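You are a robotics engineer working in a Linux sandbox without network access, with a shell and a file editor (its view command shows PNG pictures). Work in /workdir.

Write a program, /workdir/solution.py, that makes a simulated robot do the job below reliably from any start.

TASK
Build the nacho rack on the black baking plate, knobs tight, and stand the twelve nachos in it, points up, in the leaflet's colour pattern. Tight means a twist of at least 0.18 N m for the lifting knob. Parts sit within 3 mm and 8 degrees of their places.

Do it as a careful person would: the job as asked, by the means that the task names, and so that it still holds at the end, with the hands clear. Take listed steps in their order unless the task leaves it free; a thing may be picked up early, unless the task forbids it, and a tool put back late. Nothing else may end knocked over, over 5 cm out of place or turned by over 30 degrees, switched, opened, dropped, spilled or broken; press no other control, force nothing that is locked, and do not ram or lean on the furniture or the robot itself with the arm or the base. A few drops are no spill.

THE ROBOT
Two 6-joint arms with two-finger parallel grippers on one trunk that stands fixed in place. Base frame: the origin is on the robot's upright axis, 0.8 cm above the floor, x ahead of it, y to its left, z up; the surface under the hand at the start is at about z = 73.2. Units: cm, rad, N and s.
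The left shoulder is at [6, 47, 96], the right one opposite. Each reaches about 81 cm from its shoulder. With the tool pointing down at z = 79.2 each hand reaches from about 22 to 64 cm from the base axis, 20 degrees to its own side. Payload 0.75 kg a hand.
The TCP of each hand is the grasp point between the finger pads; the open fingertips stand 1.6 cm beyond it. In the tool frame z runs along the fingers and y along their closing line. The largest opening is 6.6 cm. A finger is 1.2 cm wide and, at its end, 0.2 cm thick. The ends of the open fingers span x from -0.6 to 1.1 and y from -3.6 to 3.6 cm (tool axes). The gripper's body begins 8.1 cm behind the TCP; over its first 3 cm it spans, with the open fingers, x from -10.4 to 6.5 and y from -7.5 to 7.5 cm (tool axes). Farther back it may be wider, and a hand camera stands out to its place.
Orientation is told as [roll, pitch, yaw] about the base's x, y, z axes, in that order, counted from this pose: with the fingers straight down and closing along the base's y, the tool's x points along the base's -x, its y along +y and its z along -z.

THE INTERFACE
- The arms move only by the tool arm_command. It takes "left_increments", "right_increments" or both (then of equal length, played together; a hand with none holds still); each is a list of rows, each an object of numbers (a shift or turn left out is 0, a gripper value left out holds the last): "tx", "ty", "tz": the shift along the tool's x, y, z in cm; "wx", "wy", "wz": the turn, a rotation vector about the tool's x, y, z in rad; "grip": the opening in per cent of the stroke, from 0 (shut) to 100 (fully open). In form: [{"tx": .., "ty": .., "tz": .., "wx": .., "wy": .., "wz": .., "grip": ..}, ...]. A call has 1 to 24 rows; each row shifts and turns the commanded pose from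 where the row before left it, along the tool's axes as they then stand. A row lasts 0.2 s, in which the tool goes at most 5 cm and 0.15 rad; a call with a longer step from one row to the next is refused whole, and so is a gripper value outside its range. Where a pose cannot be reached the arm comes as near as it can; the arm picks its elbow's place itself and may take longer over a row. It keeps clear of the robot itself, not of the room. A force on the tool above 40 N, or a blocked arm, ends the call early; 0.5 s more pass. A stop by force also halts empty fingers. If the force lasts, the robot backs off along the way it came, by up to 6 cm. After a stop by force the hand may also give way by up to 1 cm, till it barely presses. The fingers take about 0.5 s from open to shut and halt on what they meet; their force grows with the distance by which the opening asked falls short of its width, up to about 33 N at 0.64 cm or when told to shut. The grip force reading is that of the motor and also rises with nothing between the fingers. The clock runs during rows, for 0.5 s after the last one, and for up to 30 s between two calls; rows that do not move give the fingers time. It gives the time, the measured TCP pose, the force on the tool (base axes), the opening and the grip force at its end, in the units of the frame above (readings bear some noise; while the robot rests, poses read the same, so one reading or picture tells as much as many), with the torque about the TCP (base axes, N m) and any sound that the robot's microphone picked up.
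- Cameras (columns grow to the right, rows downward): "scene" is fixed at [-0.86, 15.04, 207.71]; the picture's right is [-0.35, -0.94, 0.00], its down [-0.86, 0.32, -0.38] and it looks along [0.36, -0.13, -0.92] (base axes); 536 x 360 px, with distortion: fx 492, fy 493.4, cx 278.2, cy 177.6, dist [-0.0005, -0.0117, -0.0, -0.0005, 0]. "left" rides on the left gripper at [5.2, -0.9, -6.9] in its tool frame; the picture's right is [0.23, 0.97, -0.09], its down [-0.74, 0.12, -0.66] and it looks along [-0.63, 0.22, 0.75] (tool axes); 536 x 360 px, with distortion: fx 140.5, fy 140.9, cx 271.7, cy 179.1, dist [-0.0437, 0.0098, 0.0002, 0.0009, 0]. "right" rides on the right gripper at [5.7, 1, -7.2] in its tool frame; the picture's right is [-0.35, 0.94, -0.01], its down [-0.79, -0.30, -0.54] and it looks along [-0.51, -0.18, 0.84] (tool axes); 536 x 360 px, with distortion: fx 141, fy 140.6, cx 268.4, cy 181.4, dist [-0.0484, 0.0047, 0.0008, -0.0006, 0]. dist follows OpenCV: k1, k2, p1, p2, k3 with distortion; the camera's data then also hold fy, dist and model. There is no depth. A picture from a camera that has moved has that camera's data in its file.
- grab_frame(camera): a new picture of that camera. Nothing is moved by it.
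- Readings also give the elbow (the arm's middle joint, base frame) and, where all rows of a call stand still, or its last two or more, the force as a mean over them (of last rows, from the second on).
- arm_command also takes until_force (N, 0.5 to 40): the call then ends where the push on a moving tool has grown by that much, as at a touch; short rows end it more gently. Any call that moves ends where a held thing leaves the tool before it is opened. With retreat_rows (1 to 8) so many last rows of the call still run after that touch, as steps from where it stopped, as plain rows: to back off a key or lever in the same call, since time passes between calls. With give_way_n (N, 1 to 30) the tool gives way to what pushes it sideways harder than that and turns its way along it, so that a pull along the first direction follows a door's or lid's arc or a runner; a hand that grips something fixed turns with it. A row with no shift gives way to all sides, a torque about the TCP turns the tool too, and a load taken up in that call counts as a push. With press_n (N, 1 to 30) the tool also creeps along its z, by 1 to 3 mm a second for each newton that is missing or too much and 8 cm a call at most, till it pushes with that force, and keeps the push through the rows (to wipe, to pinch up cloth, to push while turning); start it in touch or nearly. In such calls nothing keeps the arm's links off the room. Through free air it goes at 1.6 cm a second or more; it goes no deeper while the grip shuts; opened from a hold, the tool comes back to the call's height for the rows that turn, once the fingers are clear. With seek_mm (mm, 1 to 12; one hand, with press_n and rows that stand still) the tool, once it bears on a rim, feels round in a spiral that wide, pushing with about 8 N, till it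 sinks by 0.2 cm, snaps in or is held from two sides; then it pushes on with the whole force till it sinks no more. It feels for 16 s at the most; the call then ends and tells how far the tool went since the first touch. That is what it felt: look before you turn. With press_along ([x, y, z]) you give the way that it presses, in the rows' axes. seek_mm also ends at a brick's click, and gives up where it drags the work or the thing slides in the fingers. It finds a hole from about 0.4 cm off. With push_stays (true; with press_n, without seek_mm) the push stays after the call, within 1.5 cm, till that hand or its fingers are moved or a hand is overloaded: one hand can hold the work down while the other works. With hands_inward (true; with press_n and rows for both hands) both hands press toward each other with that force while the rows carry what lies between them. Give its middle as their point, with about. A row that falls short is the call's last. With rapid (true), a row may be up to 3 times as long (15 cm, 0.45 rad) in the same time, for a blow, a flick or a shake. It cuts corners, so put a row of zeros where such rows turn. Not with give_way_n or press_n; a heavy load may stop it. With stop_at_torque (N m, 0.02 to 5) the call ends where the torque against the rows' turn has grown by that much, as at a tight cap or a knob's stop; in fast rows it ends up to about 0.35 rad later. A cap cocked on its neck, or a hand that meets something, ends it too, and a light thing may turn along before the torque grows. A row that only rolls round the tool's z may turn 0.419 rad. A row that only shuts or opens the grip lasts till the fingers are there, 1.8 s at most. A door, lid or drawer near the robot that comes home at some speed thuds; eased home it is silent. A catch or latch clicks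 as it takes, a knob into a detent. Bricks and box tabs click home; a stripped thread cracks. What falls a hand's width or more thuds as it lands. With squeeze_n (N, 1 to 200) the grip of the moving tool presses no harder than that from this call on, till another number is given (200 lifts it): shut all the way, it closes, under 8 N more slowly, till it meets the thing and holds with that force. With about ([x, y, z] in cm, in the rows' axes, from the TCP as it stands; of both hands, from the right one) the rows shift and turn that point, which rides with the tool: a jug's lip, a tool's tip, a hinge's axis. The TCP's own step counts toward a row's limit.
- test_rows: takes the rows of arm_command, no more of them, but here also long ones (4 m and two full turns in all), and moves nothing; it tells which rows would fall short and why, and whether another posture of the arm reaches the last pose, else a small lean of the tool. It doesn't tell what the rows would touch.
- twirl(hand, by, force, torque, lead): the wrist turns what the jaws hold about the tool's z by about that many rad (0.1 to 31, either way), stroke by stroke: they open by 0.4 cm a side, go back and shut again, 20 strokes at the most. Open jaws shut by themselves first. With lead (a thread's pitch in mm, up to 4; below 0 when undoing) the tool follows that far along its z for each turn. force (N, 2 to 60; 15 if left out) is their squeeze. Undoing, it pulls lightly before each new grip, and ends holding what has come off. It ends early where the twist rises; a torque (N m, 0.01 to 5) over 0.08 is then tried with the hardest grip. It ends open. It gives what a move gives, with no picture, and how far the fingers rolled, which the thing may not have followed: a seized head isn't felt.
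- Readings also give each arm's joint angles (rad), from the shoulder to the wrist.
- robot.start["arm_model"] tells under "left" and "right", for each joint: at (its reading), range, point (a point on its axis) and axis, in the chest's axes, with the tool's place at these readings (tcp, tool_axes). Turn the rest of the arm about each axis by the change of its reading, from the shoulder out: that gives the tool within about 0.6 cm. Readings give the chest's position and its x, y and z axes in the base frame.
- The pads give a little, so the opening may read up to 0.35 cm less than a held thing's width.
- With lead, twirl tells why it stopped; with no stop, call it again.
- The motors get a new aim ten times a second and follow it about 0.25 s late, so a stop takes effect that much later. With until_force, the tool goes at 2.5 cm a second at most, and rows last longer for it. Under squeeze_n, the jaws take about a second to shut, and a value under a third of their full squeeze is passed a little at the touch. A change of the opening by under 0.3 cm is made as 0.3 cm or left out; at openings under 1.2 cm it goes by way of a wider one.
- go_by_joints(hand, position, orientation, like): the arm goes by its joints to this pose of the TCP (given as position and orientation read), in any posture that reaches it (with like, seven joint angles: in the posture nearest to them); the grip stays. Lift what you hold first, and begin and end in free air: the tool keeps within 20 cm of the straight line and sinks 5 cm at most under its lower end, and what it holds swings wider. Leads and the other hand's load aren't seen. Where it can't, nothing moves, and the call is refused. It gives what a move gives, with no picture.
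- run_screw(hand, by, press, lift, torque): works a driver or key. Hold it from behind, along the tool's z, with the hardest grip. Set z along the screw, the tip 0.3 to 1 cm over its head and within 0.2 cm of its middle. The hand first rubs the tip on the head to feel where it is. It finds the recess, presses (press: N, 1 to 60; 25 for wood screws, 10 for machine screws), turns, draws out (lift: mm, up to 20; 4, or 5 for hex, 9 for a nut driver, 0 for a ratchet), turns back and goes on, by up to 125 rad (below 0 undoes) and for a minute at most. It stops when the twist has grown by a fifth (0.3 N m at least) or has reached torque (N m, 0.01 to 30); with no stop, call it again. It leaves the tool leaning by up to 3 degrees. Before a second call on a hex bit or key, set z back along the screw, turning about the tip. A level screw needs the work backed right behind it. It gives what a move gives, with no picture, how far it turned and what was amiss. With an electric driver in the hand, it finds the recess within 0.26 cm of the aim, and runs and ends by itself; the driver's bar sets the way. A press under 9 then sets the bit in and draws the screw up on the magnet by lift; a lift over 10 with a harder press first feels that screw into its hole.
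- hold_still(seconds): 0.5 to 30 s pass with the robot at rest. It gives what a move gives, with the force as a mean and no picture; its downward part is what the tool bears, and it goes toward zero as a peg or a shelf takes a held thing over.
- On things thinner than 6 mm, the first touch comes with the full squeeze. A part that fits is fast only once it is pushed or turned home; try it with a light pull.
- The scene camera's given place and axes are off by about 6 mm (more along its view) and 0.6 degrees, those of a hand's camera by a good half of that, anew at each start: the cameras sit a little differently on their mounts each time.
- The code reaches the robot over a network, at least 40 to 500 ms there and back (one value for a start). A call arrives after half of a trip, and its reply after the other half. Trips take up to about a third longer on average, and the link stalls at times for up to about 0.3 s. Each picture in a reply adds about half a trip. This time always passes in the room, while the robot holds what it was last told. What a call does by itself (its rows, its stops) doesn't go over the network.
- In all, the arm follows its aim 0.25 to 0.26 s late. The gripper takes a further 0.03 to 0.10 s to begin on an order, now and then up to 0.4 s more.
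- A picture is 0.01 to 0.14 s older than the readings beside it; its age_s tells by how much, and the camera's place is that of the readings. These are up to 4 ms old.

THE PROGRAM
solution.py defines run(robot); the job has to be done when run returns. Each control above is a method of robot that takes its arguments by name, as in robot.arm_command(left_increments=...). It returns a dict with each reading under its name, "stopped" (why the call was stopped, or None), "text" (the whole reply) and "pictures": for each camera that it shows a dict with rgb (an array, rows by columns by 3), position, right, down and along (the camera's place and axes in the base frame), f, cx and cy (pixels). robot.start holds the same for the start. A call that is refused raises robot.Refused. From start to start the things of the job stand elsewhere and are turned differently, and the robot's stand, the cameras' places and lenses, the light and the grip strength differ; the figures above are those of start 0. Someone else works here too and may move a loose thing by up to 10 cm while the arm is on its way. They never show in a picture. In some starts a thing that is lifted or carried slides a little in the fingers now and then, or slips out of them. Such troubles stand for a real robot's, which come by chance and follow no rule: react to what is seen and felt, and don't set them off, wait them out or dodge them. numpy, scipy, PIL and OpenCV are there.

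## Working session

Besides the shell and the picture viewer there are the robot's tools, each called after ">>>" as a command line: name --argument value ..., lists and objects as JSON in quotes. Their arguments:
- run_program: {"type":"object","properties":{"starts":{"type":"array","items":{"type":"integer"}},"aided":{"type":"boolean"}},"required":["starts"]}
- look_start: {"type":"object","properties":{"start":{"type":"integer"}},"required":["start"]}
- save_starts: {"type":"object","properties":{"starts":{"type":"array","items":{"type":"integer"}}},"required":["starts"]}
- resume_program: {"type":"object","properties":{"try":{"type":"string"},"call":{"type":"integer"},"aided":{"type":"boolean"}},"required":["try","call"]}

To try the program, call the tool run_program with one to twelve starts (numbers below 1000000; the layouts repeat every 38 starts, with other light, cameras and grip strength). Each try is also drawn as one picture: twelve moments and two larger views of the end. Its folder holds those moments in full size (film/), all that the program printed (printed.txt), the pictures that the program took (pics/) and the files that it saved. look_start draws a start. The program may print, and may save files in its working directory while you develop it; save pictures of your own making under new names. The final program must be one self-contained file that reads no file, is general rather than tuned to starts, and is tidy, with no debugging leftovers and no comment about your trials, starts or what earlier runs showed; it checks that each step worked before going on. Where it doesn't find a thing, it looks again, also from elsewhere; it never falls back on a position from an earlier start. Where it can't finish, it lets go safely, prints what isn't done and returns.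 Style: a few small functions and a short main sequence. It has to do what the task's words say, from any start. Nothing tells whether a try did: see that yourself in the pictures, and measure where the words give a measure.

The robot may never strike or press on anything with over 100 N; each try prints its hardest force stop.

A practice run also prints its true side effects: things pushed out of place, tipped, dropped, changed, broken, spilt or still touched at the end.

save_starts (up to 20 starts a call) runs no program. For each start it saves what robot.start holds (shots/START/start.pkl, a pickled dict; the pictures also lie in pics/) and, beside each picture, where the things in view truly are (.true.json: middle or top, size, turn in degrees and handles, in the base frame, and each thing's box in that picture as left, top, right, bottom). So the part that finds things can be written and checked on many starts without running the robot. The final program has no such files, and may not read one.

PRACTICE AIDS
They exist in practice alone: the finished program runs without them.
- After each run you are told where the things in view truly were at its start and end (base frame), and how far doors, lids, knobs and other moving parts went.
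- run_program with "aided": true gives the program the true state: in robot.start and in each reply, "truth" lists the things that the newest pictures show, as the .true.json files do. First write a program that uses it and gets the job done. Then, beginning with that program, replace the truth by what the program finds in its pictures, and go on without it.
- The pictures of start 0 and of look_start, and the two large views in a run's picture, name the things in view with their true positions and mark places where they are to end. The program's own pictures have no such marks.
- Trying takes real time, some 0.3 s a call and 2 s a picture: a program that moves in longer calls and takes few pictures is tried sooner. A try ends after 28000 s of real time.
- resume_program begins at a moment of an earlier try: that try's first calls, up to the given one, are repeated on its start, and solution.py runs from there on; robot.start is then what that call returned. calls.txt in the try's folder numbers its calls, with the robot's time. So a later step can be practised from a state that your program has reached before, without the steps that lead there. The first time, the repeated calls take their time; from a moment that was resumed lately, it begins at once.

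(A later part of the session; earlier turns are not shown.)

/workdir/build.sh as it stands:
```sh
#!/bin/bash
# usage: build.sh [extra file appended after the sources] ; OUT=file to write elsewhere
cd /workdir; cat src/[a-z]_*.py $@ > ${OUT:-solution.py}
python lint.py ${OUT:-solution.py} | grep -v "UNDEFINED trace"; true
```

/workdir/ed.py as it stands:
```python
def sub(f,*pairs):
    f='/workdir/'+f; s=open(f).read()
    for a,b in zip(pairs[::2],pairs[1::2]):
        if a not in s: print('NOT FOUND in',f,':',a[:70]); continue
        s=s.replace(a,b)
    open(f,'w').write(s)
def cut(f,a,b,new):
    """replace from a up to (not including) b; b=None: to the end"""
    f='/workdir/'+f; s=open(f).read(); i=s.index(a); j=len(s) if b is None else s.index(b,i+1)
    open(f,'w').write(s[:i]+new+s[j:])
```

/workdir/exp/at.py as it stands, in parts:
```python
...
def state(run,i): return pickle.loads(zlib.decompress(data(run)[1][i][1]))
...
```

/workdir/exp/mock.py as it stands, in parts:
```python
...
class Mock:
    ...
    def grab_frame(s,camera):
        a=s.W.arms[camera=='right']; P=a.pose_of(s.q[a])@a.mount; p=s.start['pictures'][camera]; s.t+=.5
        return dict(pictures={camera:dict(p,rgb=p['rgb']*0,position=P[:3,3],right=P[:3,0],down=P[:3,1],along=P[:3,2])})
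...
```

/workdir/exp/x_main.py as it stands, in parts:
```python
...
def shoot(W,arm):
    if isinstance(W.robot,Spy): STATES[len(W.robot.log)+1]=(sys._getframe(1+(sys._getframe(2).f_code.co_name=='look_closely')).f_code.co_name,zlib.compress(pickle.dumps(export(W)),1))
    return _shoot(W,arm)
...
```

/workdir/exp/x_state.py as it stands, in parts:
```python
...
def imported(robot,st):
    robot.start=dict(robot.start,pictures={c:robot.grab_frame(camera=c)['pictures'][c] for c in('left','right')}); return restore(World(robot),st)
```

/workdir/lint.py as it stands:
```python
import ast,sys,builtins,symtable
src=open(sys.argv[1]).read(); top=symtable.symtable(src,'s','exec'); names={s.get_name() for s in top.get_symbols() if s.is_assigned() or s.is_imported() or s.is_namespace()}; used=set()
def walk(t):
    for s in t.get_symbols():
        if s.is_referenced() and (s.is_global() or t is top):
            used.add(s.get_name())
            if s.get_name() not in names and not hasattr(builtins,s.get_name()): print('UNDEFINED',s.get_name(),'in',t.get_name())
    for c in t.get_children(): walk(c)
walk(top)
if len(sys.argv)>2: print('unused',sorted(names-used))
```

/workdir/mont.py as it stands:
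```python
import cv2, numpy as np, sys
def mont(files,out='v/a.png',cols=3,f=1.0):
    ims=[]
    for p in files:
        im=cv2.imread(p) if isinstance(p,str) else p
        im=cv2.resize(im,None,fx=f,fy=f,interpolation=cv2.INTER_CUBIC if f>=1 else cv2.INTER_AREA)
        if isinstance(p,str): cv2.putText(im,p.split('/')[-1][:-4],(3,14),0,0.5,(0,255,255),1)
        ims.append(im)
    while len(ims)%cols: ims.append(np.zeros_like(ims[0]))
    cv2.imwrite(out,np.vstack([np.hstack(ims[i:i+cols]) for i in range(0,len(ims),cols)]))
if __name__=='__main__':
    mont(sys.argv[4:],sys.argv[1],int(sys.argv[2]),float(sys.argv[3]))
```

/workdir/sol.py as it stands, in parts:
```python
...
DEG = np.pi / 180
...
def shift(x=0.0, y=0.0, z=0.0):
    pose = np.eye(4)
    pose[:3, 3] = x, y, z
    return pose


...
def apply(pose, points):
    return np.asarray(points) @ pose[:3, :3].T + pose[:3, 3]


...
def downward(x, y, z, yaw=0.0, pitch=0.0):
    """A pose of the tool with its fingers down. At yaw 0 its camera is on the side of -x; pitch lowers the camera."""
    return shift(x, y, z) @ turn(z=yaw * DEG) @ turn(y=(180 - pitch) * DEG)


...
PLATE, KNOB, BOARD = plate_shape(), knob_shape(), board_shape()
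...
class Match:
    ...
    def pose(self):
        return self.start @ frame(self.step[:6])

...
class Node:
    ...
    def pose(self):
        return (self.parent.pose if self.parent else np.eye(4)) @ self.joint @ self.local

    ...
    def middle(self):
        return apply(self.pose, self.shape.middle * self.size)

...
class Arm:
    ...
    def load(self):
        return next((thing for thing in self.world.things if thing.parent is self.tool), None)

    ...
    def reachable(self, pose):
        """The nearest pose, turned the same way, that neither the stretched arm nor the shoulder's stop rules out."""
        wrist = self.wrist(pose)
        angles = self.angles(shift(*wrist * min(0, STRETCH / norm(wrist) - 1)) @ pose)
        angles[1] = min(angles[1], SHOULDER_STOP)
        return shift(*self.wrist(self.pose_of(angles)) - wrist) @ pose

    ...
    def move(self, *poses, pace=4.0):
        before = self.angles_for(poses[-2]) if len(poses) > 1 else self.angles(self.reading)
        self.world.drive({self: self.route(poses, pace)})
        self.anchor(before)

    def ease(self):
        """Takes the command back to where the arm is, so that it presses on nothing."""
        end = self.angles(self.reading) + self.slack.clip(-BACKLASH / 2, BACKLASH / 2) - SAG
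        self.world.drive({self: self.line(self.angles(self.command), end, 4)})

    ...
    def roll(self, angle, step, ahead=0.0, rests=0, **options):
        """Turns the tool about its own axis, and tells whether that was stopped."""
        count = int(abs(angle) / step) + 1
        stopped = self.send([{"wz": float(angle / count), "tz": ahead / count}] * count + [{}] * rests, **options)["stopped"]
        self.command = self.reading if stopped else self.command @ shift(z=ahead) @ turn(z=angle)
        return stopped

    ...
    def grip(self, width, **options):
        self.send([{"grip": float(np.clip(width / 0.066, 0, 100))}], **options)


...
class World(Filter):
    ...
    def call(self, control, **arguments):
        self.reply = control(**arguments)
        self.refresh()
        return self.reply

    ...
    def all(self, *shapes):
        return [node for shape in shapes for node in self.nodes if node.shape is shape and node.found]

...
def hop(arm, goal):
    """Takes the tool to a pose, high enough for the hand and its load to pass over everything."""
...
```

View /workdir/v/a.png

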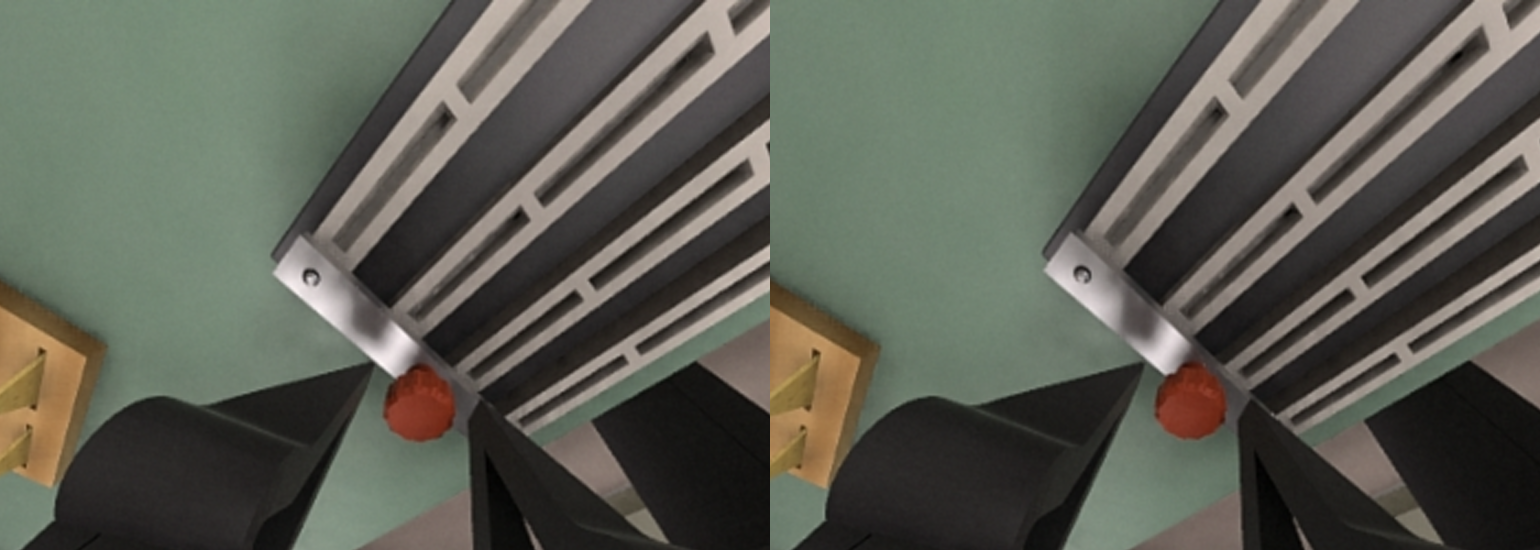

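```bash
cd /workdir; cat > exp/mkstate.py <<'E'
# mkstate.py RUN PICTURE_CALL -> /tmp/state.py (state just before that picture; resume at that call)
import sys,base64,pickle
T=pickle.load(open(f'/workdir/runs/{sys.argv[1]}/states.pkl','rb')); i=min(k for k in T if k>=int(sys.argv[2])); print('resume at',i)
open('/tmp/state.py','w').write('import zlib,base64\nSTATE=pickle.loads(zlib.decompress(base64.b64decode(%r)))\n'%base64.b64encode(T[i][1]))
E
cat > exp/x_knob.py <<'E'
def job(robot):
    W=imported(robot,STATE); arm=min(W.arms,key=lambda a:a.tool.pose[2,3]); o=arm.other
    knob=min(W.all(KNOB),key=lambda k:norm(k.middle-arm.tool.pose[:3,3]))
    def T(name): return min((t for t in W.reply['truth'] if name in t['name']),key=lambda t:norm(np.subtract(t['centre'],knob.middle)),default=None)
    def ang(): return int(T('knob')['yaw']-T('plate')['yaw'])%360
    for x,y,yaw,pitch in((36,-12,150,20),(36,-12,170,30),(33,-10,130,20),(38,-14,180,30)):
        hop(o,o.reachable(downward(x,y*arm.side,W.level+15,yaw*arm.side,pitch))); W.shoot(o); o.grip(6.6)
        if T('knob') and norm(np.subtract(T('knob')['centre'],knob.middle))<2: break
    print('observer',x,y,T('knob'))
    def centre(height=2.93,dx=0,tilt=0):
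        arm.ease(); arm.grip(3.8); arm.roll(-1.5-arm.rolled,.41)
        for _ in range(3):
            at=np.r_[np.array(T('knob')['centre'][:2])+OFF,knob.pose[2,3]+height]
            e=at-apply(arm.tool.pose,(dx,0,0))
            if norm(e)>.12: arm.move(shift(*e)@arm.tool.pose,pace=1)
    OFF=knob.middle[:2]-T('knob')['centre'][:2]
    def slow(name,sq,n,step=.1):
        arm.grip(0,squeeze_n=sq); out=[]
        for _ in range(n): arm.roll(step,.035,rests=2); out.append('%d:%d'%(ang(),100*arm.moment[2]))
        print(name,'w',arm.width,'h %.2f'%(arm.tool.pose[2,3]-knob.pose[2,3]),' '.join(out),'P',T('plate')['yaw'])
    def undo():
        arm.grip(0,squeeze_n=200); arm.roll(-1.3,.1); print('  undone',ang())
    centre(); slow('sq7',7,14,.2); centre(); slow('sq14',14,8); centre(); slow('full',200,12)
    for step in(.1,.25,.41):
        centre(); arm.grip(0,squeeze_n=200); arm.roll(2.4,step,rests=2); print('speed',step,ang(),arm.moment[2],T('plate')['yaw'])
    undo(); centre(2.3); slow('deep',200,16)
    undo(); centre(1.8); slow('deeper',200,16)
    undo(); centre(2.93,.35); slow('dx',200,16)
    undo(); centre(3.5); slow('shallow',200,16)
    undo(); centre()
    for tq in(.12,.16,.2,.24,.28):
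        arm.grip(0,squeeze_n=200); st=arm.roll(1.6,.05,stop_at_torque=tq); print('stop',tq,bool(st),ang(),arm.moment[2]); centre()
    r=W.call(robot.twirl,hand=arm.name,by=2,torque=.3); print('twirl',ang(),[l for l in r['text'].split('\n') if not l.startswith(('left','right','chest'))])
E
python exp/mkstate.py 024_start48 452; ./build.sh exp/x_main.py exp/x_state.py /tmp/state.py exp/x_knob.py
```

```text
resume at 452
```

>>> resume_program --try "024_start48" --call 452 --aided true

```text
start 48: the program ran to its end; ended at 537 s after 14 calls; force stops 0; side effects: none; picture: runs/025_start48/film.png
truly, at the start (base frame, cm): baking plate middle [52.4, 2.7, 76.7], turned -89.0 degrees; slotted rail middle [36.4, 12.9, 75.4], turned -86.0 degrees; slotted rail middle [36.3, -17.2, 75.4], turned -97.0 degrees; slotted rail middle [63.5, 1.9, 75.4], turned -89.0 degrees; slotted rail middle [42.7, -9.0, 75.4], turned -83.0 degrees; clamp bar middle [41.5, 33.8, 75.0], turned 76.0 degrees; clamp bar middle [40.8, -33.4, 75.0], turned -78.0 degrees; spinach nacho middle [60.3, 26.0, 77.2], turned 94.0 degrees; spinach nacho middle [56.6, 25.7, 77.2], turned 94.0 degrees; spinach nacho middle [59.1, -26.6, 77.2], turned -105.0 degrees; spinach nacho middle [62.6, -27.6, 77.2], turned -105.0 degrees; beetroot nacho middle [53.2, -25.5, 76.7], turned -114.0 degrees; beetroot nacho middle [64.5, -21.3, 77.2], turned -105.0 degrees; beetroot nacho middle [57.4, -19.1, 77.2], turned -105.0 degrees; beetroot nacho middle [61.0, -20.2, 77.2], turned 73.0 degrees; corn nacho middle [56.1, 32.4, 77.2], turned -87.0 degrees
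truly, at the end (base frame, cm): baking plate middle [40.7, 0.8, 76.7], turned -89.0 degrees; slotted rail middle [42.5, 0.7, 76.1], turned -89.0 degrees; slotted rail middle [35.5, 0.7, 76.1], turned -89.0 degrees; slotted rail middle [46.0, 0.8, 76.1], turned -89.0 degrees; slotted rail middle [39.0, 0.8, 76.1], turned -89.0 degrees; clamp bar middle [40.5, 9.8, 77.2], turned 91.0 degrees; clamp bar middle [40.9, -8.4, 77.2], turned -89.0 degrees; spinach nacho middle [60.3, 26.0, 77.2], turned 94.0 degrees; spinach nacho middle [56.6, 25.7, 77.2], turned 94.0 degrees; spinach nacho middle [59.1, -26.6, 77.2], turned -105.0 degrees; spinach nacho middle [62.6, -27.6, 77.2], turned -105.0 degrees; beetroot nacho middle [64.5, -21.3, 77.2], turned -105.0 degrees; beetroot nacho middle [61.0, -20.2, 77.2], turned 73.0 degrees; corn nacho middle [56.1, 32.4, 77.2], turned -87.0 degrees; corn nacho middle [59.8, 32.6, 77.2], turned -87.0 degrees; corn nacho middle [52.4, 32.1, 77.2], turned -87.0 degrees
observer 38 -14 None
EXC TypeError("'NoneType' object is not subscriptable")
calls 14 t 536 cpu 0
```

```bash
cd /workdir && python - <<'E'
import pickle,collections
L=pickle.load(open('runs/025_start48/log.pkl','rb'))['log']
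for i,(n,k,r) in enumerate(L):
    if n=='grab_frame': print(i+1,k,[(t['name'][0],round(t['centre'][1])) for t in r['truth'] if 'nacho' in t['name']])
E
RAW=1 CROP=0 F=.8 C=4 python exp/rp.py 025_start48 4 7 10 13
```

```text
1 {'camera': 'left'} [('s', 26), ('s', 26), ('s', -27), ('s', -28), ('b', -26), ('b', -21), ('b', -19), ('b', -20), ('c', 32)]
2 {'camera': 'right'} [('s', 26), ('s', 26), ('s', -27), ('s', -28), ('b', -26), ('b', -21), ('b', -19), ('b', -20), ('c', 32)]
4 {'camera': 'right'} [('s', 26), ('s', 26), ('s', -27), ('s', -28), ('b', -26), ('b', -21), ('b', -19), ('b', -20), ('c', 32)]
7 {'camera': 'right'} [('s', 26), ('s', 26), ('s', -27), ('s', -28), ('b', -26), ('b', -21), ('b', -19), ('b', -20), ('c', 32)]
10 {'camera': 'right'} [('s', 26), ('s', 26), ('s', -27), ('s', -28), ('b', -26), ('b', -21), ('b', -19), ('b', -20), ('c', 32)]
13 {'camera': 'right'} [('s', 26), ('s', 26), ('s', -27), ('s', -28), ('b', -26), ('b', -21), ('b', -19), ('b', -20), ('c', 32)]
```

View /workdir/v/a.png

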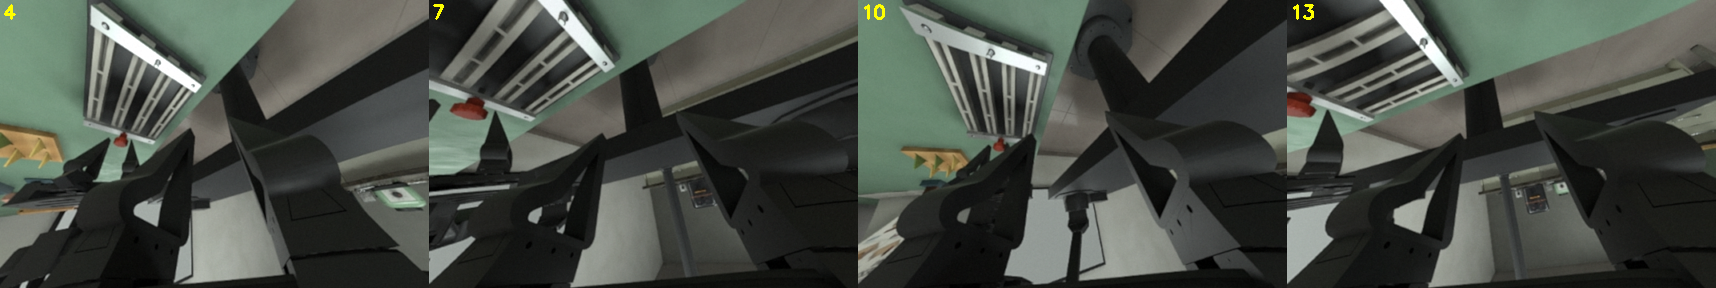

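```bash
cd /workdir && python - <<'E'
from ed import *
cut('exp/x_knob.py','    for x,y,yaw,pitch in',"    print('observer'",'''    hop(o,downward(36,-12,W.level+15,170,30)); W.shoot(o)
    for x,y,h in((56,-22,12),(58,-24,10),(54,-20,16),(58,-20,12),(57,-26,12)):
        hop(o,o.reachable(downward(x,y,W.level+h,10,15)))
        for k in range(6):
            robot.grab_frame(camera='scene'); arm.roll(-2.5+k-arm.rolled,.41); W.shoot(arm); o.grip(6.6)
            if T('knob') and norm(np.subtract(T('knob')['centre'],knob.middle))<2: break
        else: continue
        break
''')
E
./build.sh exp/x_main.py exp/x_state.py /tmp/state.py exp/x_knob.py
```

```text
(no output)
```

>>> resume_program --try "024_start48" --call 452 --aided true

```text
start 48: the program ran to its end; ended at 622 s after 68 calls; force stops 0; side effects: nr knob1 is still touched; picture: runs/026_start48/film.png
truly, at the start (base frame, cm): baking plate middle [52.4, 2.7, 76.7], turned -89.0 degrees; slotted rail middle [36.4, 12.9, 75.4], turned -86.0 degrees; slotted rail middle [36.3, -17.2, 75.4], turned -97.0 degrees; slotted rail middle [63.5, 1.9, 75.4], turned -89.0 degrees; slotted rail middle [42.7, -9.0, 75.4], turned -83.0 degrees; clamp bar middle [41.5, 33.8, 75.0], turned 76.0 degrees; clamp bar middle [40.8, -33.4, 75.0], turned -78.0 degrees; spinach nacho middle [60.3, 26.0, 77.2], turned 94.0 degrees; spinach nacho middle [56.6, 25.7, 77.2], turned 94.0 degrees; spinach nacho middle [59.1, -26.6, 77.2], turned -105.0 degrees; spinach nacho middle [62.6, -27.6, 77.2], turned -105.0 degrees; beetroot nacho middle [53.2, -25.5, 76.7], turned -114.0 degrees; beetroot nacho middle [64.5, -21.3, 77.2], turned -105.0 degrees; beetroot nacho middle [57.4, -19.1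, 77.2], turned -105.0 degrees; beetroot nacho middle [61.0, -20.2, 77.2], turned 73.0 degrees; corn nacho middle [56.1, 32.4, 77.2], turned -87.0 degrees
truly, at the end (base frame, cm): baking plate middle [40.7, 0.7, 76.7], turned -89.0 degrees; slotted rail middle [42.5, 0.7, 76.1], turned -89.0 degrees; slotted rail middle [35.5, 0.6, 76.1], turned -89.0 degrees; slotted rail middle [46.0, 0.8, 76.1], turned -89.0 degrees; slotted rail middle [39.0, 0.8, 76.1], turned -89.0 degrees; clamp bar middle [40.6, 9.8, 77.2], turned 91.0 degrees; clamp bar middle [40.9, -8.5, 77.2], turned -89.0 degrees; spinach nacho middle [60.3, 26.0, 77.2], turned 94.0 degrees; spinach nacho middle [56.6, 25.7, 77.2], turned 94.0 degrees; spinach nacho middle [59.1, -26.6, 77.2], turned -105.0 degrees; spinach nacho middle [62.6, -27.6, 77.2], turned -105.0 degrees; beetroot nacho middle [53.2, -25.5, 76.7], turned -114.0 degrees; beetroot nacho middle [64.5, -21.3, 77.2], turned -105.0 degrees; beetroot nacho middle [57.4, -19.1, 77.2], turned -105.0 degrees; beetroot nacho middle [61.0, -20.2, 77.2], turned 73.0 degrees; corn nacho middle [56.1, 32.4, 77.2], turned -87.0 degrees
observer 56 -22 {'name': 'lifting knob', 'centre': [40.5, 9.9, 78.8], 'size': [2.4, 2.4, 2.6], 'yaw': -67.0, 'tilt': 0, 'foot_top_z': [77.6, 80.1]}
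sq7 w 2.36 h 3.03 10:0 359:2 348:1 336:0 325:1 314:-1 303:-2 296:6 291:13 290:1 289:6 289:10 289:6 289:5 P -89.0
sq14 w 2.28 h 2.90 283:1 278:5 272:8 266:6 261:12 260:7 260:12 260:15 P -89.0
full w 2.24 h 2.91 258:11 253:8 252:25 252:18 252:16 247:12 242:12 241:24 240:22 240:17 240:20 238:20 P -89.0
EXC Refused('the rows must be a list of 1 to 24 entries')
calls 67 t 622 cpu 1
```

```bash
cd /workdir && sed -i 's/arm.roll(2.4,step,rests=2)/arm.roll(2.1,step,rests=2)/; s/arm.roll(1.6,.05,stop/arm.roll(1.6,.07,stop/' exp/x_knob.py && ./build.sh exp/x_main.py exp/x_state.py /tmp/state.py exp/x_knob.py
```

```text
(no output)
```

>>> resume_program --try "024_start48" --call 452 --aided true

```text
start 48: the program ran to its end; ended at 899 s after 287 calls; force stops 0; side effects: none; picture: runs/027_start48/film.png
truly, at the start (base frame, cm): baking plate middle [52.4, 2.7, 76.7], turned -89.0 degrees; slotted rail middle [36.4, 12.9, 75.4], turned -86.0 degrees; slotted rail middle [36.3, -17.2, 75.4], turned -97.0 degrees; slotted rail middle [63.5, 1.9, 75.4], turned -89.0 degrees; slotted rail middle [42.7, -9.0, 75.4], turned -83.0 degrees; clamp bar middle [41.5, 33.8, 75.0], turned 76.0 degrees; clamp bar middle [40.8, -33.4, 75.0], turned -78.0 degrees; spinach nacho middle [60.3, 26.0, 77.2], turned 94.0 degrees; spinach nacho middle [56.6, 25.7, 77.2], turned 94.0 degrees; spinach nacho middle [59.1, -26.6, 77.2], turned -105.0 degrees; spinach nacho middle [62.6, -27.6, 77.2], turned -105.0 degrees; beetroot nacho middle [53.2, -25.5, 76.7], turned -114.0 degrees; beetroot nacho middle [64.5, -21.3, 77.2], turned -105.0 degrees; beetroot nacho middle [57.4, -19.1, 77.2], turned -105.0 degrees; beetroot nacho middle [61.0, -20.2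, 77.2], turned 73.0 degrees; corn nacho middle [56.1, 32.4, 77.2], turned -87.0 degrees
truly, at the end (base frame, cm): baking plate middle [40.4, 0.5, 76.7], turned -95.0 degrees; slotted rail middle [42.2, 0.3, 76.1], turned -95.0 degrees; slotted rail middle [35.2, 0.9, 76.1], turned -95.0 degrees; slotted rail middle [45.7, 0.0, 76.1], turned -95.0 degrees; slotted rail middle [38.7, 0.7, 76.1], turned -94.0 degrees; clamp bar middle [41.2, 9.5, 77.2], turned 86.0 degrees; clamp bar middle [39.8, -8.7, 77.2], turned -95.0 degrees; spinach nacho middle [60.3, 26.0, 77.2], turned 94.0 degrees; spinach nacho middle [56.6, 25.7, 77.2], turned 94.0 degrees; spinach nacho middle [59.1, -26.6, 77.2], turned -105.0 degrees; spinach nacho middle [62.6, -27.6, 77.2], turned -105.0 degrees; beetroot nacho middle [53.2, -25.5, 76.7], turned -114.0 degrees; beetroot nacho middle [64.5, -21.3, 77.2], turned -105.0 degrees; beetroot nacho middle [57.4, -19.1, 77.2], turned -105.0 degrees; beetroot nacho middle [61.0, -20.2, 77.2], turned 73.0 degrees; corn nacho middle [56.1, 32.4, 77.2], turned -87.0 degrees
observer 58 -20 {'name': 'lifting knob', 'centre': [40.5, 9.9, 78.8], 'size': [2.4, 2.4, 2.6], 'yaw': -67.0, 'tilt': 0, 'foot_top_z': [77.6, 80.1]}
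sq7 w 2.32 h 2.85 10:1 358:2 347:3 335:4 324:1 313:7 302:3 295:5 290:7 289:6 288:12 288:9 288:9 288:10 P -88.0
sq14 w 2.32 h 2.92 283:12 278:12 277:10 275:11 272:15 271:10 270:8 270:15 P -88.0
full w 2.24 h 2.93 266:25 264:23 264:17 262:19 258:25 257:20 257:19 257:23 257:23 257:14 257:24 257:23 P -89.0
speed 0.1 205 0.2 -89.0
speed 0.25 204 0.25 -89.0
speed 0.41 204 0.27 -89.0
  undone 205
deep w 2.28 h 2.06 202:7 198:22 193:23 193:27 192:20 192:17 187:11 187:27 187:27 187:13 187:24 186:17 186:18 186:26 185:27 186:17 P -89.0
  undone 186
deeper w 2.01 h 1.49 186:20 186:20 187:21 186:26 186:16 186:27 185:23 186:32 185:32 186:15 186:16 185:27 185:18 185:23 185:24 185:17 P -95.0
  undone 184
dx w 2.28 h 2.95 185:21 185:24 185:26 185:22 185:25 184:18 184:15 184:28 184:21 184:15 184:23 184:28 185:21 185:20 185:26 185:20 P -90.0
  undone 186
shallow w 2.24 h 3.55 186:15 186:19 186:17 186:11 185:18 185:22 185:11 185:19 185:19 185:14 185:23 185:23 186:11 186:17 186:22 186:12 P -90.0
  undone 186
stop 0.12 True 186 -0.19
stop 0.16 True 186 -0.19
stop 0.2 True 187 -0.13
stop 0.24 False 186 0.27
stop 0.28 False 185 0.24
twirl 186 ['time_s: 898.5', 'fingers rolled: 2.007', 'strokes: 2']
calls 287 t 898 cpu 2
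```

```bash
cd /workdir && grep " stroke \| knob \[" runs/024_start7/trace.txt | grep -v confirm | head -20 | cut -c1-120;  grep " stroke \| knob \[" runs/024_start11/trace.txt | grep -v confirm | head -16 | cut -c1-120; python - <<'E'
import pickle
L=pickle.load(open('runs/027_start48/log.pkl','rb'))['log']
for i,(n,k,r) in enumerate(L):
    T=[t for t in r.get('truth',[]) if 'knob' in t['name'] and t['centre'][2]>78]
    if T and n=='arm_command' and 'left_increments' in k and 85<i<128: print(i,len(k['left_increments']),T[0]['yaw'],T[0]['centre'],T[0]['tilt'],r['left_joint angles'][-1],r['left_position'],r['left_ft_force'],r['left_moment'],r['left_width'],r['left_gripper_force'])
E
```

```text
319 t455 CARRY knob [34.35 45.84 74.77] to [40.01 8.08 77.67] left 0.14 [-0.00 -0.00 2.93] [0.00 0.00 -1.00]
346 t496 stroke False 2.59 [0.05 -0.05 0.06] [-9.50 9.80 9.90] 2.32 [0.03 -0.08 3.41]
350 t502 knob [-0.00 -0.01 0.68 0.12 0.06 0.00] [-0.02 0.05 0.22]
353 t509 stroke False 2.59 [0.17 -0.03 0.00] [-0.20 -0.70 0.50] 2.33 [-0.02 -0.00 3.38]
356 t514 knob [-0.00 -0.01 0.59 0.21 0.05 -0.00] [-0.09 -0.00 0.15]
359 t520 stroke False 2.59 [0.02 -0.17 0.01] [1.40 -1.40 0.20] 2.33 [-0.04 -0.08 3.32]
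362 t525 knob [-0.00 -0.01 0.51 0.08 0.02 0.00] [0.02 0.01 0.18]
365 t532 stroke False 2.59 [0.00 -0.11 0.01] [0.20 -1.80 0.70] 2.33 [-0.05 -0.08 3.24]
368 t537 knob [-0.00 -0.01 0.43 0.12 0.06 -0.00] [-0.02 -0.03 0.18]
371 t544 stroke False 2.58 [-0.02 -0.11 0.04] [0.00 -0.80 -0.80] 2.33 [-0.22 -0.10 3.15]
374 t549 knob [-0.00 -0.01 0.36 0.09 0.08 -0.00] [0.15 0.02 0.19]
377 t556 stroke False 2.59 [0.09 -0.03 0.03] [-0.10 1.00 -0.40] 2.34 [-0.23 0.04 3.13]
380 t561 knob [-0.00 -0.01 0.29 0.07 -0.00 -0.00] [0.06 0.10 -0.09]
382 t569 stroke False 2.59 [-0.03 -0.15 0.02] [0.70 1.60 -0.20] 2.33 [0.07 0.19 3.30]
385 t574 knob [-0.00 -0.01 0.21 0.13 0.00 -0.00] [0.09 0.12 -0.14]
388 t580 stroke False 2.59 [0.05 -0.12 -0.03] [0.40 -0.80 0.10] 2.34 [0.07 0.25 3.24]
391 t585 knob [0.00 -0.01 0.13 0.12 0.05 0.00] [0.11 -0.03 -0.06]
393 t591 stroke True 1.92 [-0.16 0.11 -0.04] [-0.30 0.40 1.60] 2.35 [-0.00 -0.05 3.12]
409 t614 CARRY knob [53.70 -31.81 74.78] to [44.43 -9.69 77.68] right 0.14 [0.00 -0.00 2.93] [-0.00 0.00 -1.00]
437 t653 stroke False 2.58 [-0.23 0.22 0.09] [-4.10 -4.30 9.60] 2.32 [0.04 0.19 3.55]
404 t662 CARRY knob [37.72 44.71 74.01] to [38.06 16.68 77.16] left 0.14 [-0.00 -0.00 2.93] [0.00 0.00 -1.00]
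433 t714 stroke False 2.59 [0.03 -0.01 0.05] [-8.60 6.50 11.00] 2.55 [0.02 -0.08 3.15]
437 t720 knob [0.01 0.00 0.58 -0.04 0.11 0.00] [-0.14 0.12 0.36]
440 t729 stroke False 2.59 [0.20 0.05 0.04] [2.50 -2.40 -0.60] 2.55 [-0.03 -0.21 3.08]
443 t735 knob [0.01 -0.00 0.51 0.05 0.05 -0.00] [-0.18 -0.05 0.35]
446 t742 stroke False 2.59 [0.19 0.00 0.00] [4.40 -4.10 -0.30] 2.55 [0.00 0.01 3.30]
449 t748 knob [0.01 0.01 0.40 0.03 0.15 0.00] [-0.02 0.03 -0.00]
451 t756 stroke False 2.60 [0.17 -0.07 0.00] [2.00 -2.30 0.90] 2.55 [0.03 0.01 3.29]
454 t761 knob [0.00 0.01 0.30 -0.07 0.11 -0.00] [-0.06 0.05 -0.08]
456 t769 stroke False 2.60 [0.23 0.11 0.01] [1.60 -2.40 0.10] 2.55 [0.03 0.06 3.27]
459 t774 knob [0.01 0.01 0.22 -0.05 0.13 -0.00] [-0.08 0.06 -0.13]
462 t782 stroke False 2.59 [0.21 0.13 -0.01] [1.30 -1.10 5.90] 2.55 [0.02 0.08 3.15]
465 t788 knob [0.01 0.00 0.13 -0.10 0.24 0.00] [-0.18 0.10 -0.09]
468 t797 stroke False 2.60 [0.10 -0.12 0.01] [-1.70 1.50 1.20] 2.52 [-0.02 -0.18 2.92]
471 t802 knob [-0.01 0.02 0.04 -0.26 0.15 -0.00] [-0.13 0.10 0.01]
474 t810 stroke True 2.51 [0.06 0.12 -0.12] [0.60 0.60 0.10] 2.52 [0.02 0.07 2.80]
86 1 -67.0 [40.5, 9.9, 78.8] 0 2.491 [40.58, 9.62, 80.91] [-4.2, 4.2, 0.7] [-0.14, -0.07, 0.02] 3.8 0.0
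87 3 -67.0 [40.5, 9.9, 78.8] 0 1.51 [40.66, 9.58, 80.94] [-3.4, 5.4, -0.3] [-0.15, -0.06, 0.01] 3.8 0.2
88 3 -67.0 [40.5, 9.9, 78.8] 0 1.508 [40.69, 9.52, 80.82] [4.0, -5.6, -1.5] [0.12, 0.14, 0.02] 3.8 0.0
89 3 -67.0 [40.5, 9.9, 78.8] 0 1.508 [40.43, 9.8, 80.35] [5.8, -6.0, -2.0] [0.13, 0.12, 0.02] 3.8 0.2
90 3 -67.0 [40.5, 9.9, 78.8] 0 1.503 [40.53, 9.91, 80.38] [1.1, -0.1, -4.1] [-0.1, -0.14, 0.0] 3.8 0.0
91 1 -67.0 [40.5, 9.9, 78.8] 0 1.503 [40.61, 9.88, 80.53] [0.0, -1.1, -0.5] [-0.07, -0.09, -0.02] 2.36 5.7
92 8 -78.0 [40.5, 9.9, 78.8] 0 1.311 [40.61, 9.87, 80.53] [0.3, -1.7, -0.3] [0.01, -0.03, 0.01] 2.36 5.7
93 8 -90.0 [40.4, 9.9, 78.8] 0 1.112 [40.6, 9.85, 80.54] [2.5, -5.1, -0.7] [0.12, 0.05, 0.02] 2.36 5.5
94 8 -101.0 [40.4, 9.9, 78.8] 0 0.906 [40.59, 9.83, 80.54] [0.6, -1.1, 0.4] [-0.03, -0.04, 0.03] 2.36 5.7
95 8 -113.0 [40.4, 9.9, 78.8] 0 0.71 [40.58, 9.81, 80.55] [2.8, -4.0, 0.7] [0.08, -0.01, 0.04] 2.32 5.8
96 8 -124.0 [40.4, 9.9, 78.8] 0 0.51 [40.57, 9.79, 80.55] [3.3, -4.1, -0.8] [0.09, 0.03, 0.01] 2.32 5.4
97 8 -135.0 [40.4, 9.9, 78.8] 0 0.311 [40.56, 9.76, 80.56] [2.7, -4.4, 0.4] [0.02, 0.15, 0.07] 2.32 5.4
98 8 -146.0 [40.4, 9.9, 78.8] 0 0.106 [40.54, 9.75, 80.55] [1.6, -2.7, -0.6] [0.01, -0.02, 0.03] 2.32 5.6
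99 8 -153.0 [40.4, 9.9, 78.8] 0 -0.089 [40.52, 9.73, 80.55] [4.5, -6.1, -0.6] [0.12, 0.04, 0.05] 2.32 5.7
100 8 -158.0 [40.4, 9.9, 78.8] 0 -0.284 [40.5, 9.71, 80.55] [1.2, -2.3, -0.5] [0.03, 0.02, 0.07] 2.32 5.6
101 8 -159.0 [40.4, 9.9, 78.8] 0 -0.49 [40.49, 9.68, 80.58] [1.4, -2.4, 0.4] [-0.1, -0.19, 0.06] 2.32 6.0
102 8 -160.0 [40.4, 9.9, 78.8] 0 -0.677 [40.47, 9.67, 80.58] [1.3, -3.3, 0.3] [0.0, 0.11, 0.12] 2.32 5.7
103 8 -160.0 [40.4, 9.9, 78.8] 0 -0.88 [40.44, 9.64, 80.59] [0.9, -4.4, -0.6] [0.02, 0.06, 0.09] 2.32 6.0
104 8 -160.0 [40.4, 9.9, 78.8] 0 -1.08 [40.38, 9.6, 80.56] [3.7, -7.2, 0.2] [0.07, 0.15, 0.09] 2.36 5.5
105 8 -160.0 [40.4, 9.9, 78.8] 0 -1.283 [40.29, 9.52, 80.57] [2.0, -4.8, 0.2] [-0.04, 0.05, 0.1] 2.32 5.6
106 1 -160.0 [40.4, 9.9, 78.8] 0 -1.283 [40.29, 9.52, 80.57] [5.5, -5.7, -0.5] [0.17, 0.12, -0.06] 2.32 5.8
107 1 -160.0 [40.4, 9.9, 78.8] 0 -1.279 [40.26, 9.55, 80.57] [0.0, 0.0, -3.2] [-0.16, -0.1, 0.02] 3.84 0.1
108 7 -160.0 [40.4, 9.9, 78.8] 0 1.485 [40.39, 9.59, 80.59] [-1.1, 0.9, -2.6] [-0.14, -0.13, -0.01] 3.84 0.0
109 3 -160.0 [40.4, 9.9, 78.8] 0 1.478 [40.62, 9.89, 80.66] [5.6, -6.1, -3.5] [0.16, 0.1, 0.0] 3.84 0.0
110 3 -160.0 [40.4, 9.9, 78.8] 0 1.482 [40.44, 9.78, 80.65] [6.5, -7.2, -2.1] [0.13, 0.11, -0.04] 3.84 0.1
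111 1 -160.0 [40.4, 9.9, 78.8] 0 1.489 [40.42, 9.8, 80.63] [3.1, -1.8, 0.4] [-0.18, -0.14, -0.01] 2.32 13.1
112 5 -165.0 [40.4, 9.9, 78.8] 0 1.41 [40.42, 9.8, 80.63] [0.6, -1.6, 0.0] [-0.13, -0.14, 0.12] 2.32 13.3
113 5 -170.0 [40.4, 9.9, 78.8] 0 1.311 [40.4, 9.81, 80.63] [0.9, -0.9, -0.9] [-0.16, -0.15, 0.12] 2.32 13.2
114 5 -171.0 [40.4, 9.9, 78.8] 0 1.203 [40.4, 9.82, 80.64] [4.9, -5.5, -0.2] [0.06, 0.02, 0.1] 2.32 13.7
115 5 -173.0 [40.4, 9.9, 78.8] 0 1.105 [40.4, 9.82, 80.63] [5.5, -5.0, 0.1] [0.11, 0.07, 0.11] 2.32 13.3
116 5 -176.0 [40.4, 9.9, 78.8] 0 1.005 [40.4, 9.82, 80.64] [4.6, -3.8, 1.0] [0.04, 0.03, 0.15] 2.32 13.3
117 5 -177.0 [40.4, 9.9, 78.8] 0 0.909 [40.4, 9.82, 80.64] [5.0, -5.1, -0.1] [0.03, 0.03, 0.1] 2.28 13.2
118 5 -178.0 [40.4, 9.9, 78.8] 0 0.805 [40.4, 9.82, 80.64] [4.8, -4.7, 0.1] [0.09, 0.05, 0.08] 2.28 13.7
119 5 -178.0 [40.4, 9.9, 78.8] 0 0.71 [40.41, 9.83, 80.64] [1.3, -1.1, -0.7] [-0.17, -0.11, 0.15] 2.32 13.6
120 1 -178.0 [40.4, 9.9, 78.8] 0 0.71 [40.41, 9.83, 80.64] [0.5, 0.1, 0.2] [-0.06, 0.0, -0.03] 2.32 13.3
121 1 -178.0 [40.4, 9.9, 78.8] 0 0.712 [40.4, 9.79, 80.63] [-0.9, 1.1, -1.1] [-0.14, -0.07, 0.02] 3.8 0.1
122 2 -178.0 [40.4, 9.9, 78.8] 0 1.496 [40.39, 9.8, 80.63] [3.3, -4.3, -2.9] [0.15, 0.09, -0.02] 3.8 0.0
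123 1 -178.0 [40.4, 9.9, 78.8] 0 1.499 [40.39, 9.79, 80.63] [-0.5, 1.0, 0.4] [-0.2, -0.16, 0.0] 2.28 23.4
124 5 178.0 [40.4, 9.9, 78.8] 0 1.428 [40.39, 9.8, 80.63] [-0.2, 0.6, -0.7] [-0.21, -0.13, 0.25] 2.28 24.2
125 5 176.0 [40.4, 9.9, 78.8] 0 1.325 [40.38, 9.8, 80.63] [0.5, 0.2, -0.1] [-0.12, -0.15, 0.23] 2.28 23.9
126 5 176.0 [40.4, 9.9, 78.8] 0 1.227 [40.38, 9.8, 80.63] [0.1, 0.5, 0.3] [-0.24, -0.22, 0.17] 2.28 23.7
127 5 174.0 [40.4, 9.9, 78.8] 0 1.134 [40.38, 9.81, 80.63] [-0.3, 0.5, -0.5] [-0.13, -0.19, 0.19] 2.28 23.7
```

```bash
cd /workdir && python - <<'E'
from ed import *
cut('exp/x_knob.py','    hop(o,downward(36',"    print('observer'",'''    hop(o,downward(30,-12,W.level+15,170,30)); W.shoot(o); B=min(W.all(BOARD),key=lambda b:b.middle[1]).middle
    for x,y,h in np.array(((-2,4,12),(-4,2,12),(-2,0,10),(-6,4,16),(-3,-2,12),(0,2,12),(1,0,10)))+(B[0],B[1],0):
        hop(o,o.reachable(downward(x,y,W.level+h,10,15)))
        for k in range(6):
            robot.grab_frame(camera='scene'); arm.roll(-2.5+k-arm.rolled,.41); W.shoot(arm); o.grip(6.6)
            if T('knob') and norm(np.subtract(T('knob')['centre'],knob.middle))<2: break
        else: continue
        break
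''')
cut('exp/x_knob.py','    def undo',None,'''    def undo(a):
        centre(roll=1.5); arm.grip(0,squeeze_n=200); arm.roll(-a,.15); print('  undone',ang())
    centre(roll=-2.8); arm.grip(0,squeeze_n=14); arm.roll(4.4,.4); print(ang())
    centre(); slow('up',200,30,.07); slow('down',200,20,-.07)
    for tq in(.15,.25,.35,.35,.45):
        centre(); arm.grip(0,squeeze_n=200); a=ang(); st=arm.roll(2.3,.1,stop_at_torque=tq); print('stop',tq,bool(st),a,ang(),arm.moment[2]); undo((a-ang())%360*DEG)
    for k in range(3):
        centre(); arm.grip(0,squeeze_n=200); arm.roll(2.1,.1,rests=2); print('slip',ang(),arm.moment[2],T('plate')['yaw'],W.reply.get('sound'))
    centre(roll=1.5); slow('down',200,30,-.1)
''')
sub('exp/x_knob.py','tilt=0','roll=-1.5','arm.roll(-1.5-arm','arm.roll(roll-arm')
E
python exp/mkstate.py 024_start11 471; ./build.sh exp/x_main.py exp/x_state.py /tmp/state.py exp/x_knob.py
```

```text
resume at 471
```

>>> resume_program --try "024_start11" --call 471 --aided true

```text
start 11: the program ran to its end; ended at 1013 s after 180 calls; force stops 0; side effects: none; picture: runs/028_start11/film.png
truly, at the start (base frame, cm): baking plate middle [46.4, 6.7, 76.1], turned -102.0 degrees; slotted rail middle [26.0, 19.6, 74.7], turned -109.0 degrees; slotted rail middle [22.2, -4.1, 74.7], turned -96.0 degrees; slotted rail middle [34.5, 23.2, 74.7], turned 95.0 degrees; slotted rail middle [32.4, -5.3, 74.7], turned 82.0 degrees; clamp bar middle [27.1, 48.3, 74.3], turned -179.0 degrees; clamp bar middle [29.5, -18.7, 74.3], turned 83.0 degrees; spinach nacho middle [46.2, 35.0, 76.7], turned 112.0 degrees; spinach nacho middle [50.0, 36.6, 76.7], turned 112.0 degrees; spinach nacho middle [53.8, 38.1, 76.7], turned 112.0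 degrees; spinach nacho middle [46.4, 26.8, 76.2], turned 97.0 degrees; beetroot nacho middle [50.2, -20.0, 76.7], turned 72.0 degrees; beetroot nacho middle [46.4, -18.6, 76.7], turned -110.0 degrees; beetroot nacho middle [56.5, -14.3, 76.7], turned -109.0 degrees; beetroot nacho middle [54.1, -21.3, 76.7], turned -109.0 degrees; corn nacho middle [52.8, 29.8, 76.7], turned 111.0 degrees
truly, at the end (base frame, cm): baking plate middle [35.8, 6.8, 76.1], turned -101.0 degrees; slotted rail middle [37.7, 6.5, 75.5], turned -101.0 degrees; slotted rail middle [41.6, 5.7, 75.5], turned -101.0 degrees; slotted rail middle [34.0, 7.2, 75.5], turned 79.0 degrees; slotted rail middle [30.2, 8.0, 75.5], turned 79.0 degrees; clamp bar middle [37.7, 16.8, 76.7], turned -101.0 degrees; clamp bar middle [34.0, -3.0, 76.7], turned 79.0 degrees; spinach nacho middle [46.2, 35.0, 76.7], turned 112.0 degrees; spinach nacho middle [50.0, 36.6, 76.7], turned 112.0 degrees; spinach nacho middle [53.8, 38.1, 76.7], turned 112.0 degrees; spinach nacho middle [46.4, 26.8, 76.2], turned 97.0 degrees; beetroot nacho middle [50.2, -20.0, 76.7], turned 72.0 degrees; beetroot nacho middle [46.4, -18.6, 76.7], turned -110.0 degrees; beetroot nacho middle [56.5, -14.3, 76.7], turned -109.0 degrees; beetroot nacho middle [54.1, -21.3, 76.7], turned -109.0 degrees; corn nacho middle [52.8, 29.8, 76.7], turned 111.0 degrees
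observer 52.170555101930766 -16.214788617320455 None
EXC TypeError("'NoneType' object is not subscriptable")
calls 180 t 1013 cpu 2
```

```bash
cd /workdir && python - <<'E'
from ed import *
cut('exp/x_knob.py','    hop(o,downward(30',"    print('observer'",'''    hop(o,downward(30,-12,W.level+15,170,30)); W.shoot(o); x=y=0
    for k in range(11):
        arm.roll(-2.5+k/2-arm.rolled,.41); W.shoot(arm); o.grip(6.6)
        if T('knob') and norm(np.subtract(T('knob')['centre'],knob.middle))<2: break
''')
sub('exp/x_knob.py','arm.roll(4.4,.4)','arm.roll(3.9,.4)')
E
python exp/mkstate.py 024_start7 391; ./build.sh exp/x_main.py exp/x_state.py /tmp/state.py exp/x_knob.py
```

```text
resume at 391
```

>>> resume_program --try "024_start7" --call 391 --aided true

```text
start 7: the program ran to its end; ended at 903 s after 193 calls; force stops 0; side effects: nr knob1 is still touched; picture: runs/029_start7/film.png
truly, at the start (base frame, cm): baking plate middle [52.1, 5.5, 76.8], turned -77.0 degrees; slotted rail middle [25.8, 18.3, 75.5], turned -89.0 degrees; slotted rail middle [43.3, -11.6, 75.5], turned -73.0 degrees; slotted rail middle [34.3, 21.4, 75.5], turned -63.0 degrees; slotted rail middle [32.7, -13.9, 75.5], turned -86.0 degrees; clamp bar middle [62.2, 41.3, 75.2], turned 22.0 degrees; clamp bar middle [39.9, -26.7, 75.2], turned -64.0 degrees; spinach nacho middle [42.2, 30.8, 77.3], turned 117.0 degrees; spinach nacho middle [48.9, 34.2, 77.3], turned -63.0 degrees; spinach nacho middle [57.3, -17.9, 77.3], turned 137.0 degrees; spinach nacho middle [52.0, 28.2, 77.3], turned -63.0 degrees; beetroot nacho middle [48.6, 26.5, 77.3], turned 116.0 degrees; beetroot nacho middle [62.1, -22.7, 77.3], turned -45.0 degrees; beetroot nacho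 middle [64.7, -20.0, 77.3], turned 135.0 degrees; corn nacho middle [45.3, 24.8, 77.3], turned -64.0 degrees; corn nacho middle [59.5, -25.3, 77.3], turned 135.0 degrees
truly, at the end (base frame, cm): baking plate middle [32.7, 0.4, 76.8], turned -130.0 degrees; slotted rail middle [36.7, -3.1, 76.2], turned -130.0 degrees; slotted rail middle [28.6, 3.8, 76.2], turned -130.0 degrees; slotted rail middle [34.0, -0.8, 76.2], turned -130.0 degrees; slotted rail middle [31.4, 1.6, 76.2], turned -130.0 degrees; clamp bar middle [38.6, 7.5, 77.3], turned 50.0 degrees; clamp bar middle [26.8, -6.7, 77.3], turned -130.0 degrees; spinach nacho middle [42.2, 30.8, 77.3], turned 117.0 degrees; spinach nacho middle [48.9, 34.2, 77.3], turned -63.0 degrees; spinach nacho middle [52.0, 28.2, 77.3], turned -63.0 degrees; beetroot nacho middle [48.6, 26.5, 77.3], turned 116.0 degrees; corn nacho middle [45.3, 24.8, 77.3], turned -64.0 degrees; corn nacho middle [45.6, 32.5, 77.3], turned -64.0 degrees; lifting knob middle [38.6, 7.5, 79.0], turned 42.0 degrees; drying board middle [47.1, 29.5, 75.4], turned -63.0 degrees; drying board middle [59.7, -20.3, 75.4], turned -45.0 degrees
observer 0 0 {'name': 'lifting knob', 'centre': [40.2, 8.7, 79.0], 'size': [2.4, 2.4, 2.6], 'yaw': -44.0, 'tilt': 0, 'foot_top_z': [77.7, 80.4]}
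172
up w 2.26 h 2.88 168:1 164:5 160:5 156:4 151:5 147:5 144:7 140:15 136:10 133:14 129:21 126:20 121:12 119:23 115:27 111:28 109:22 107:25 105:26 102:33 99:38 97:28 93:33 90:39 87:37 86:24 84:36 81:33 79:40 78:34 P -78.0
down w 2.26 h 2.90 78:-20 79:-27 79:-36 83:-38 87:-36 90:-34 94:-32 99:-28 102:-27 106:-24 111:-22 115:-19 118:-21 123:-14 127:-12 131:-9 135:-10 139:-7 143:-6 147:-8 P -75.0
stop 0.15 True 147 123 -0.21
  undone 148
stop 0.25 True 149 108 -0.2
  undone 149
stop 0.35 True 150 77 -0.35
  undone 145
stop 0.35 True 145 90 -0.1
  undone 144
stop 0.45 False 144 82 0.4
  undone 128
slip 86 0.31 -71.0 None
slip 64 0.25 -130.0 None
slip 62 0.38 -130.0 None
down w 2.29 h 2.97 63:-38 64:-39 68:-35 69:-32 69:-30 70:-38 71:-32 72:-28 73:-28 74:-34 75:-37 76:-23 77:-31 78:-42 85:-31 90:-31 95:-30 101:-21 107:-21 113:-24 118:-21 125:-10 131:-11 137:-8 142:-8 148:-7 155:-9 161:-5 166:-6 172:-9 P -130.0
calls 193 t 903 cpu 1
```

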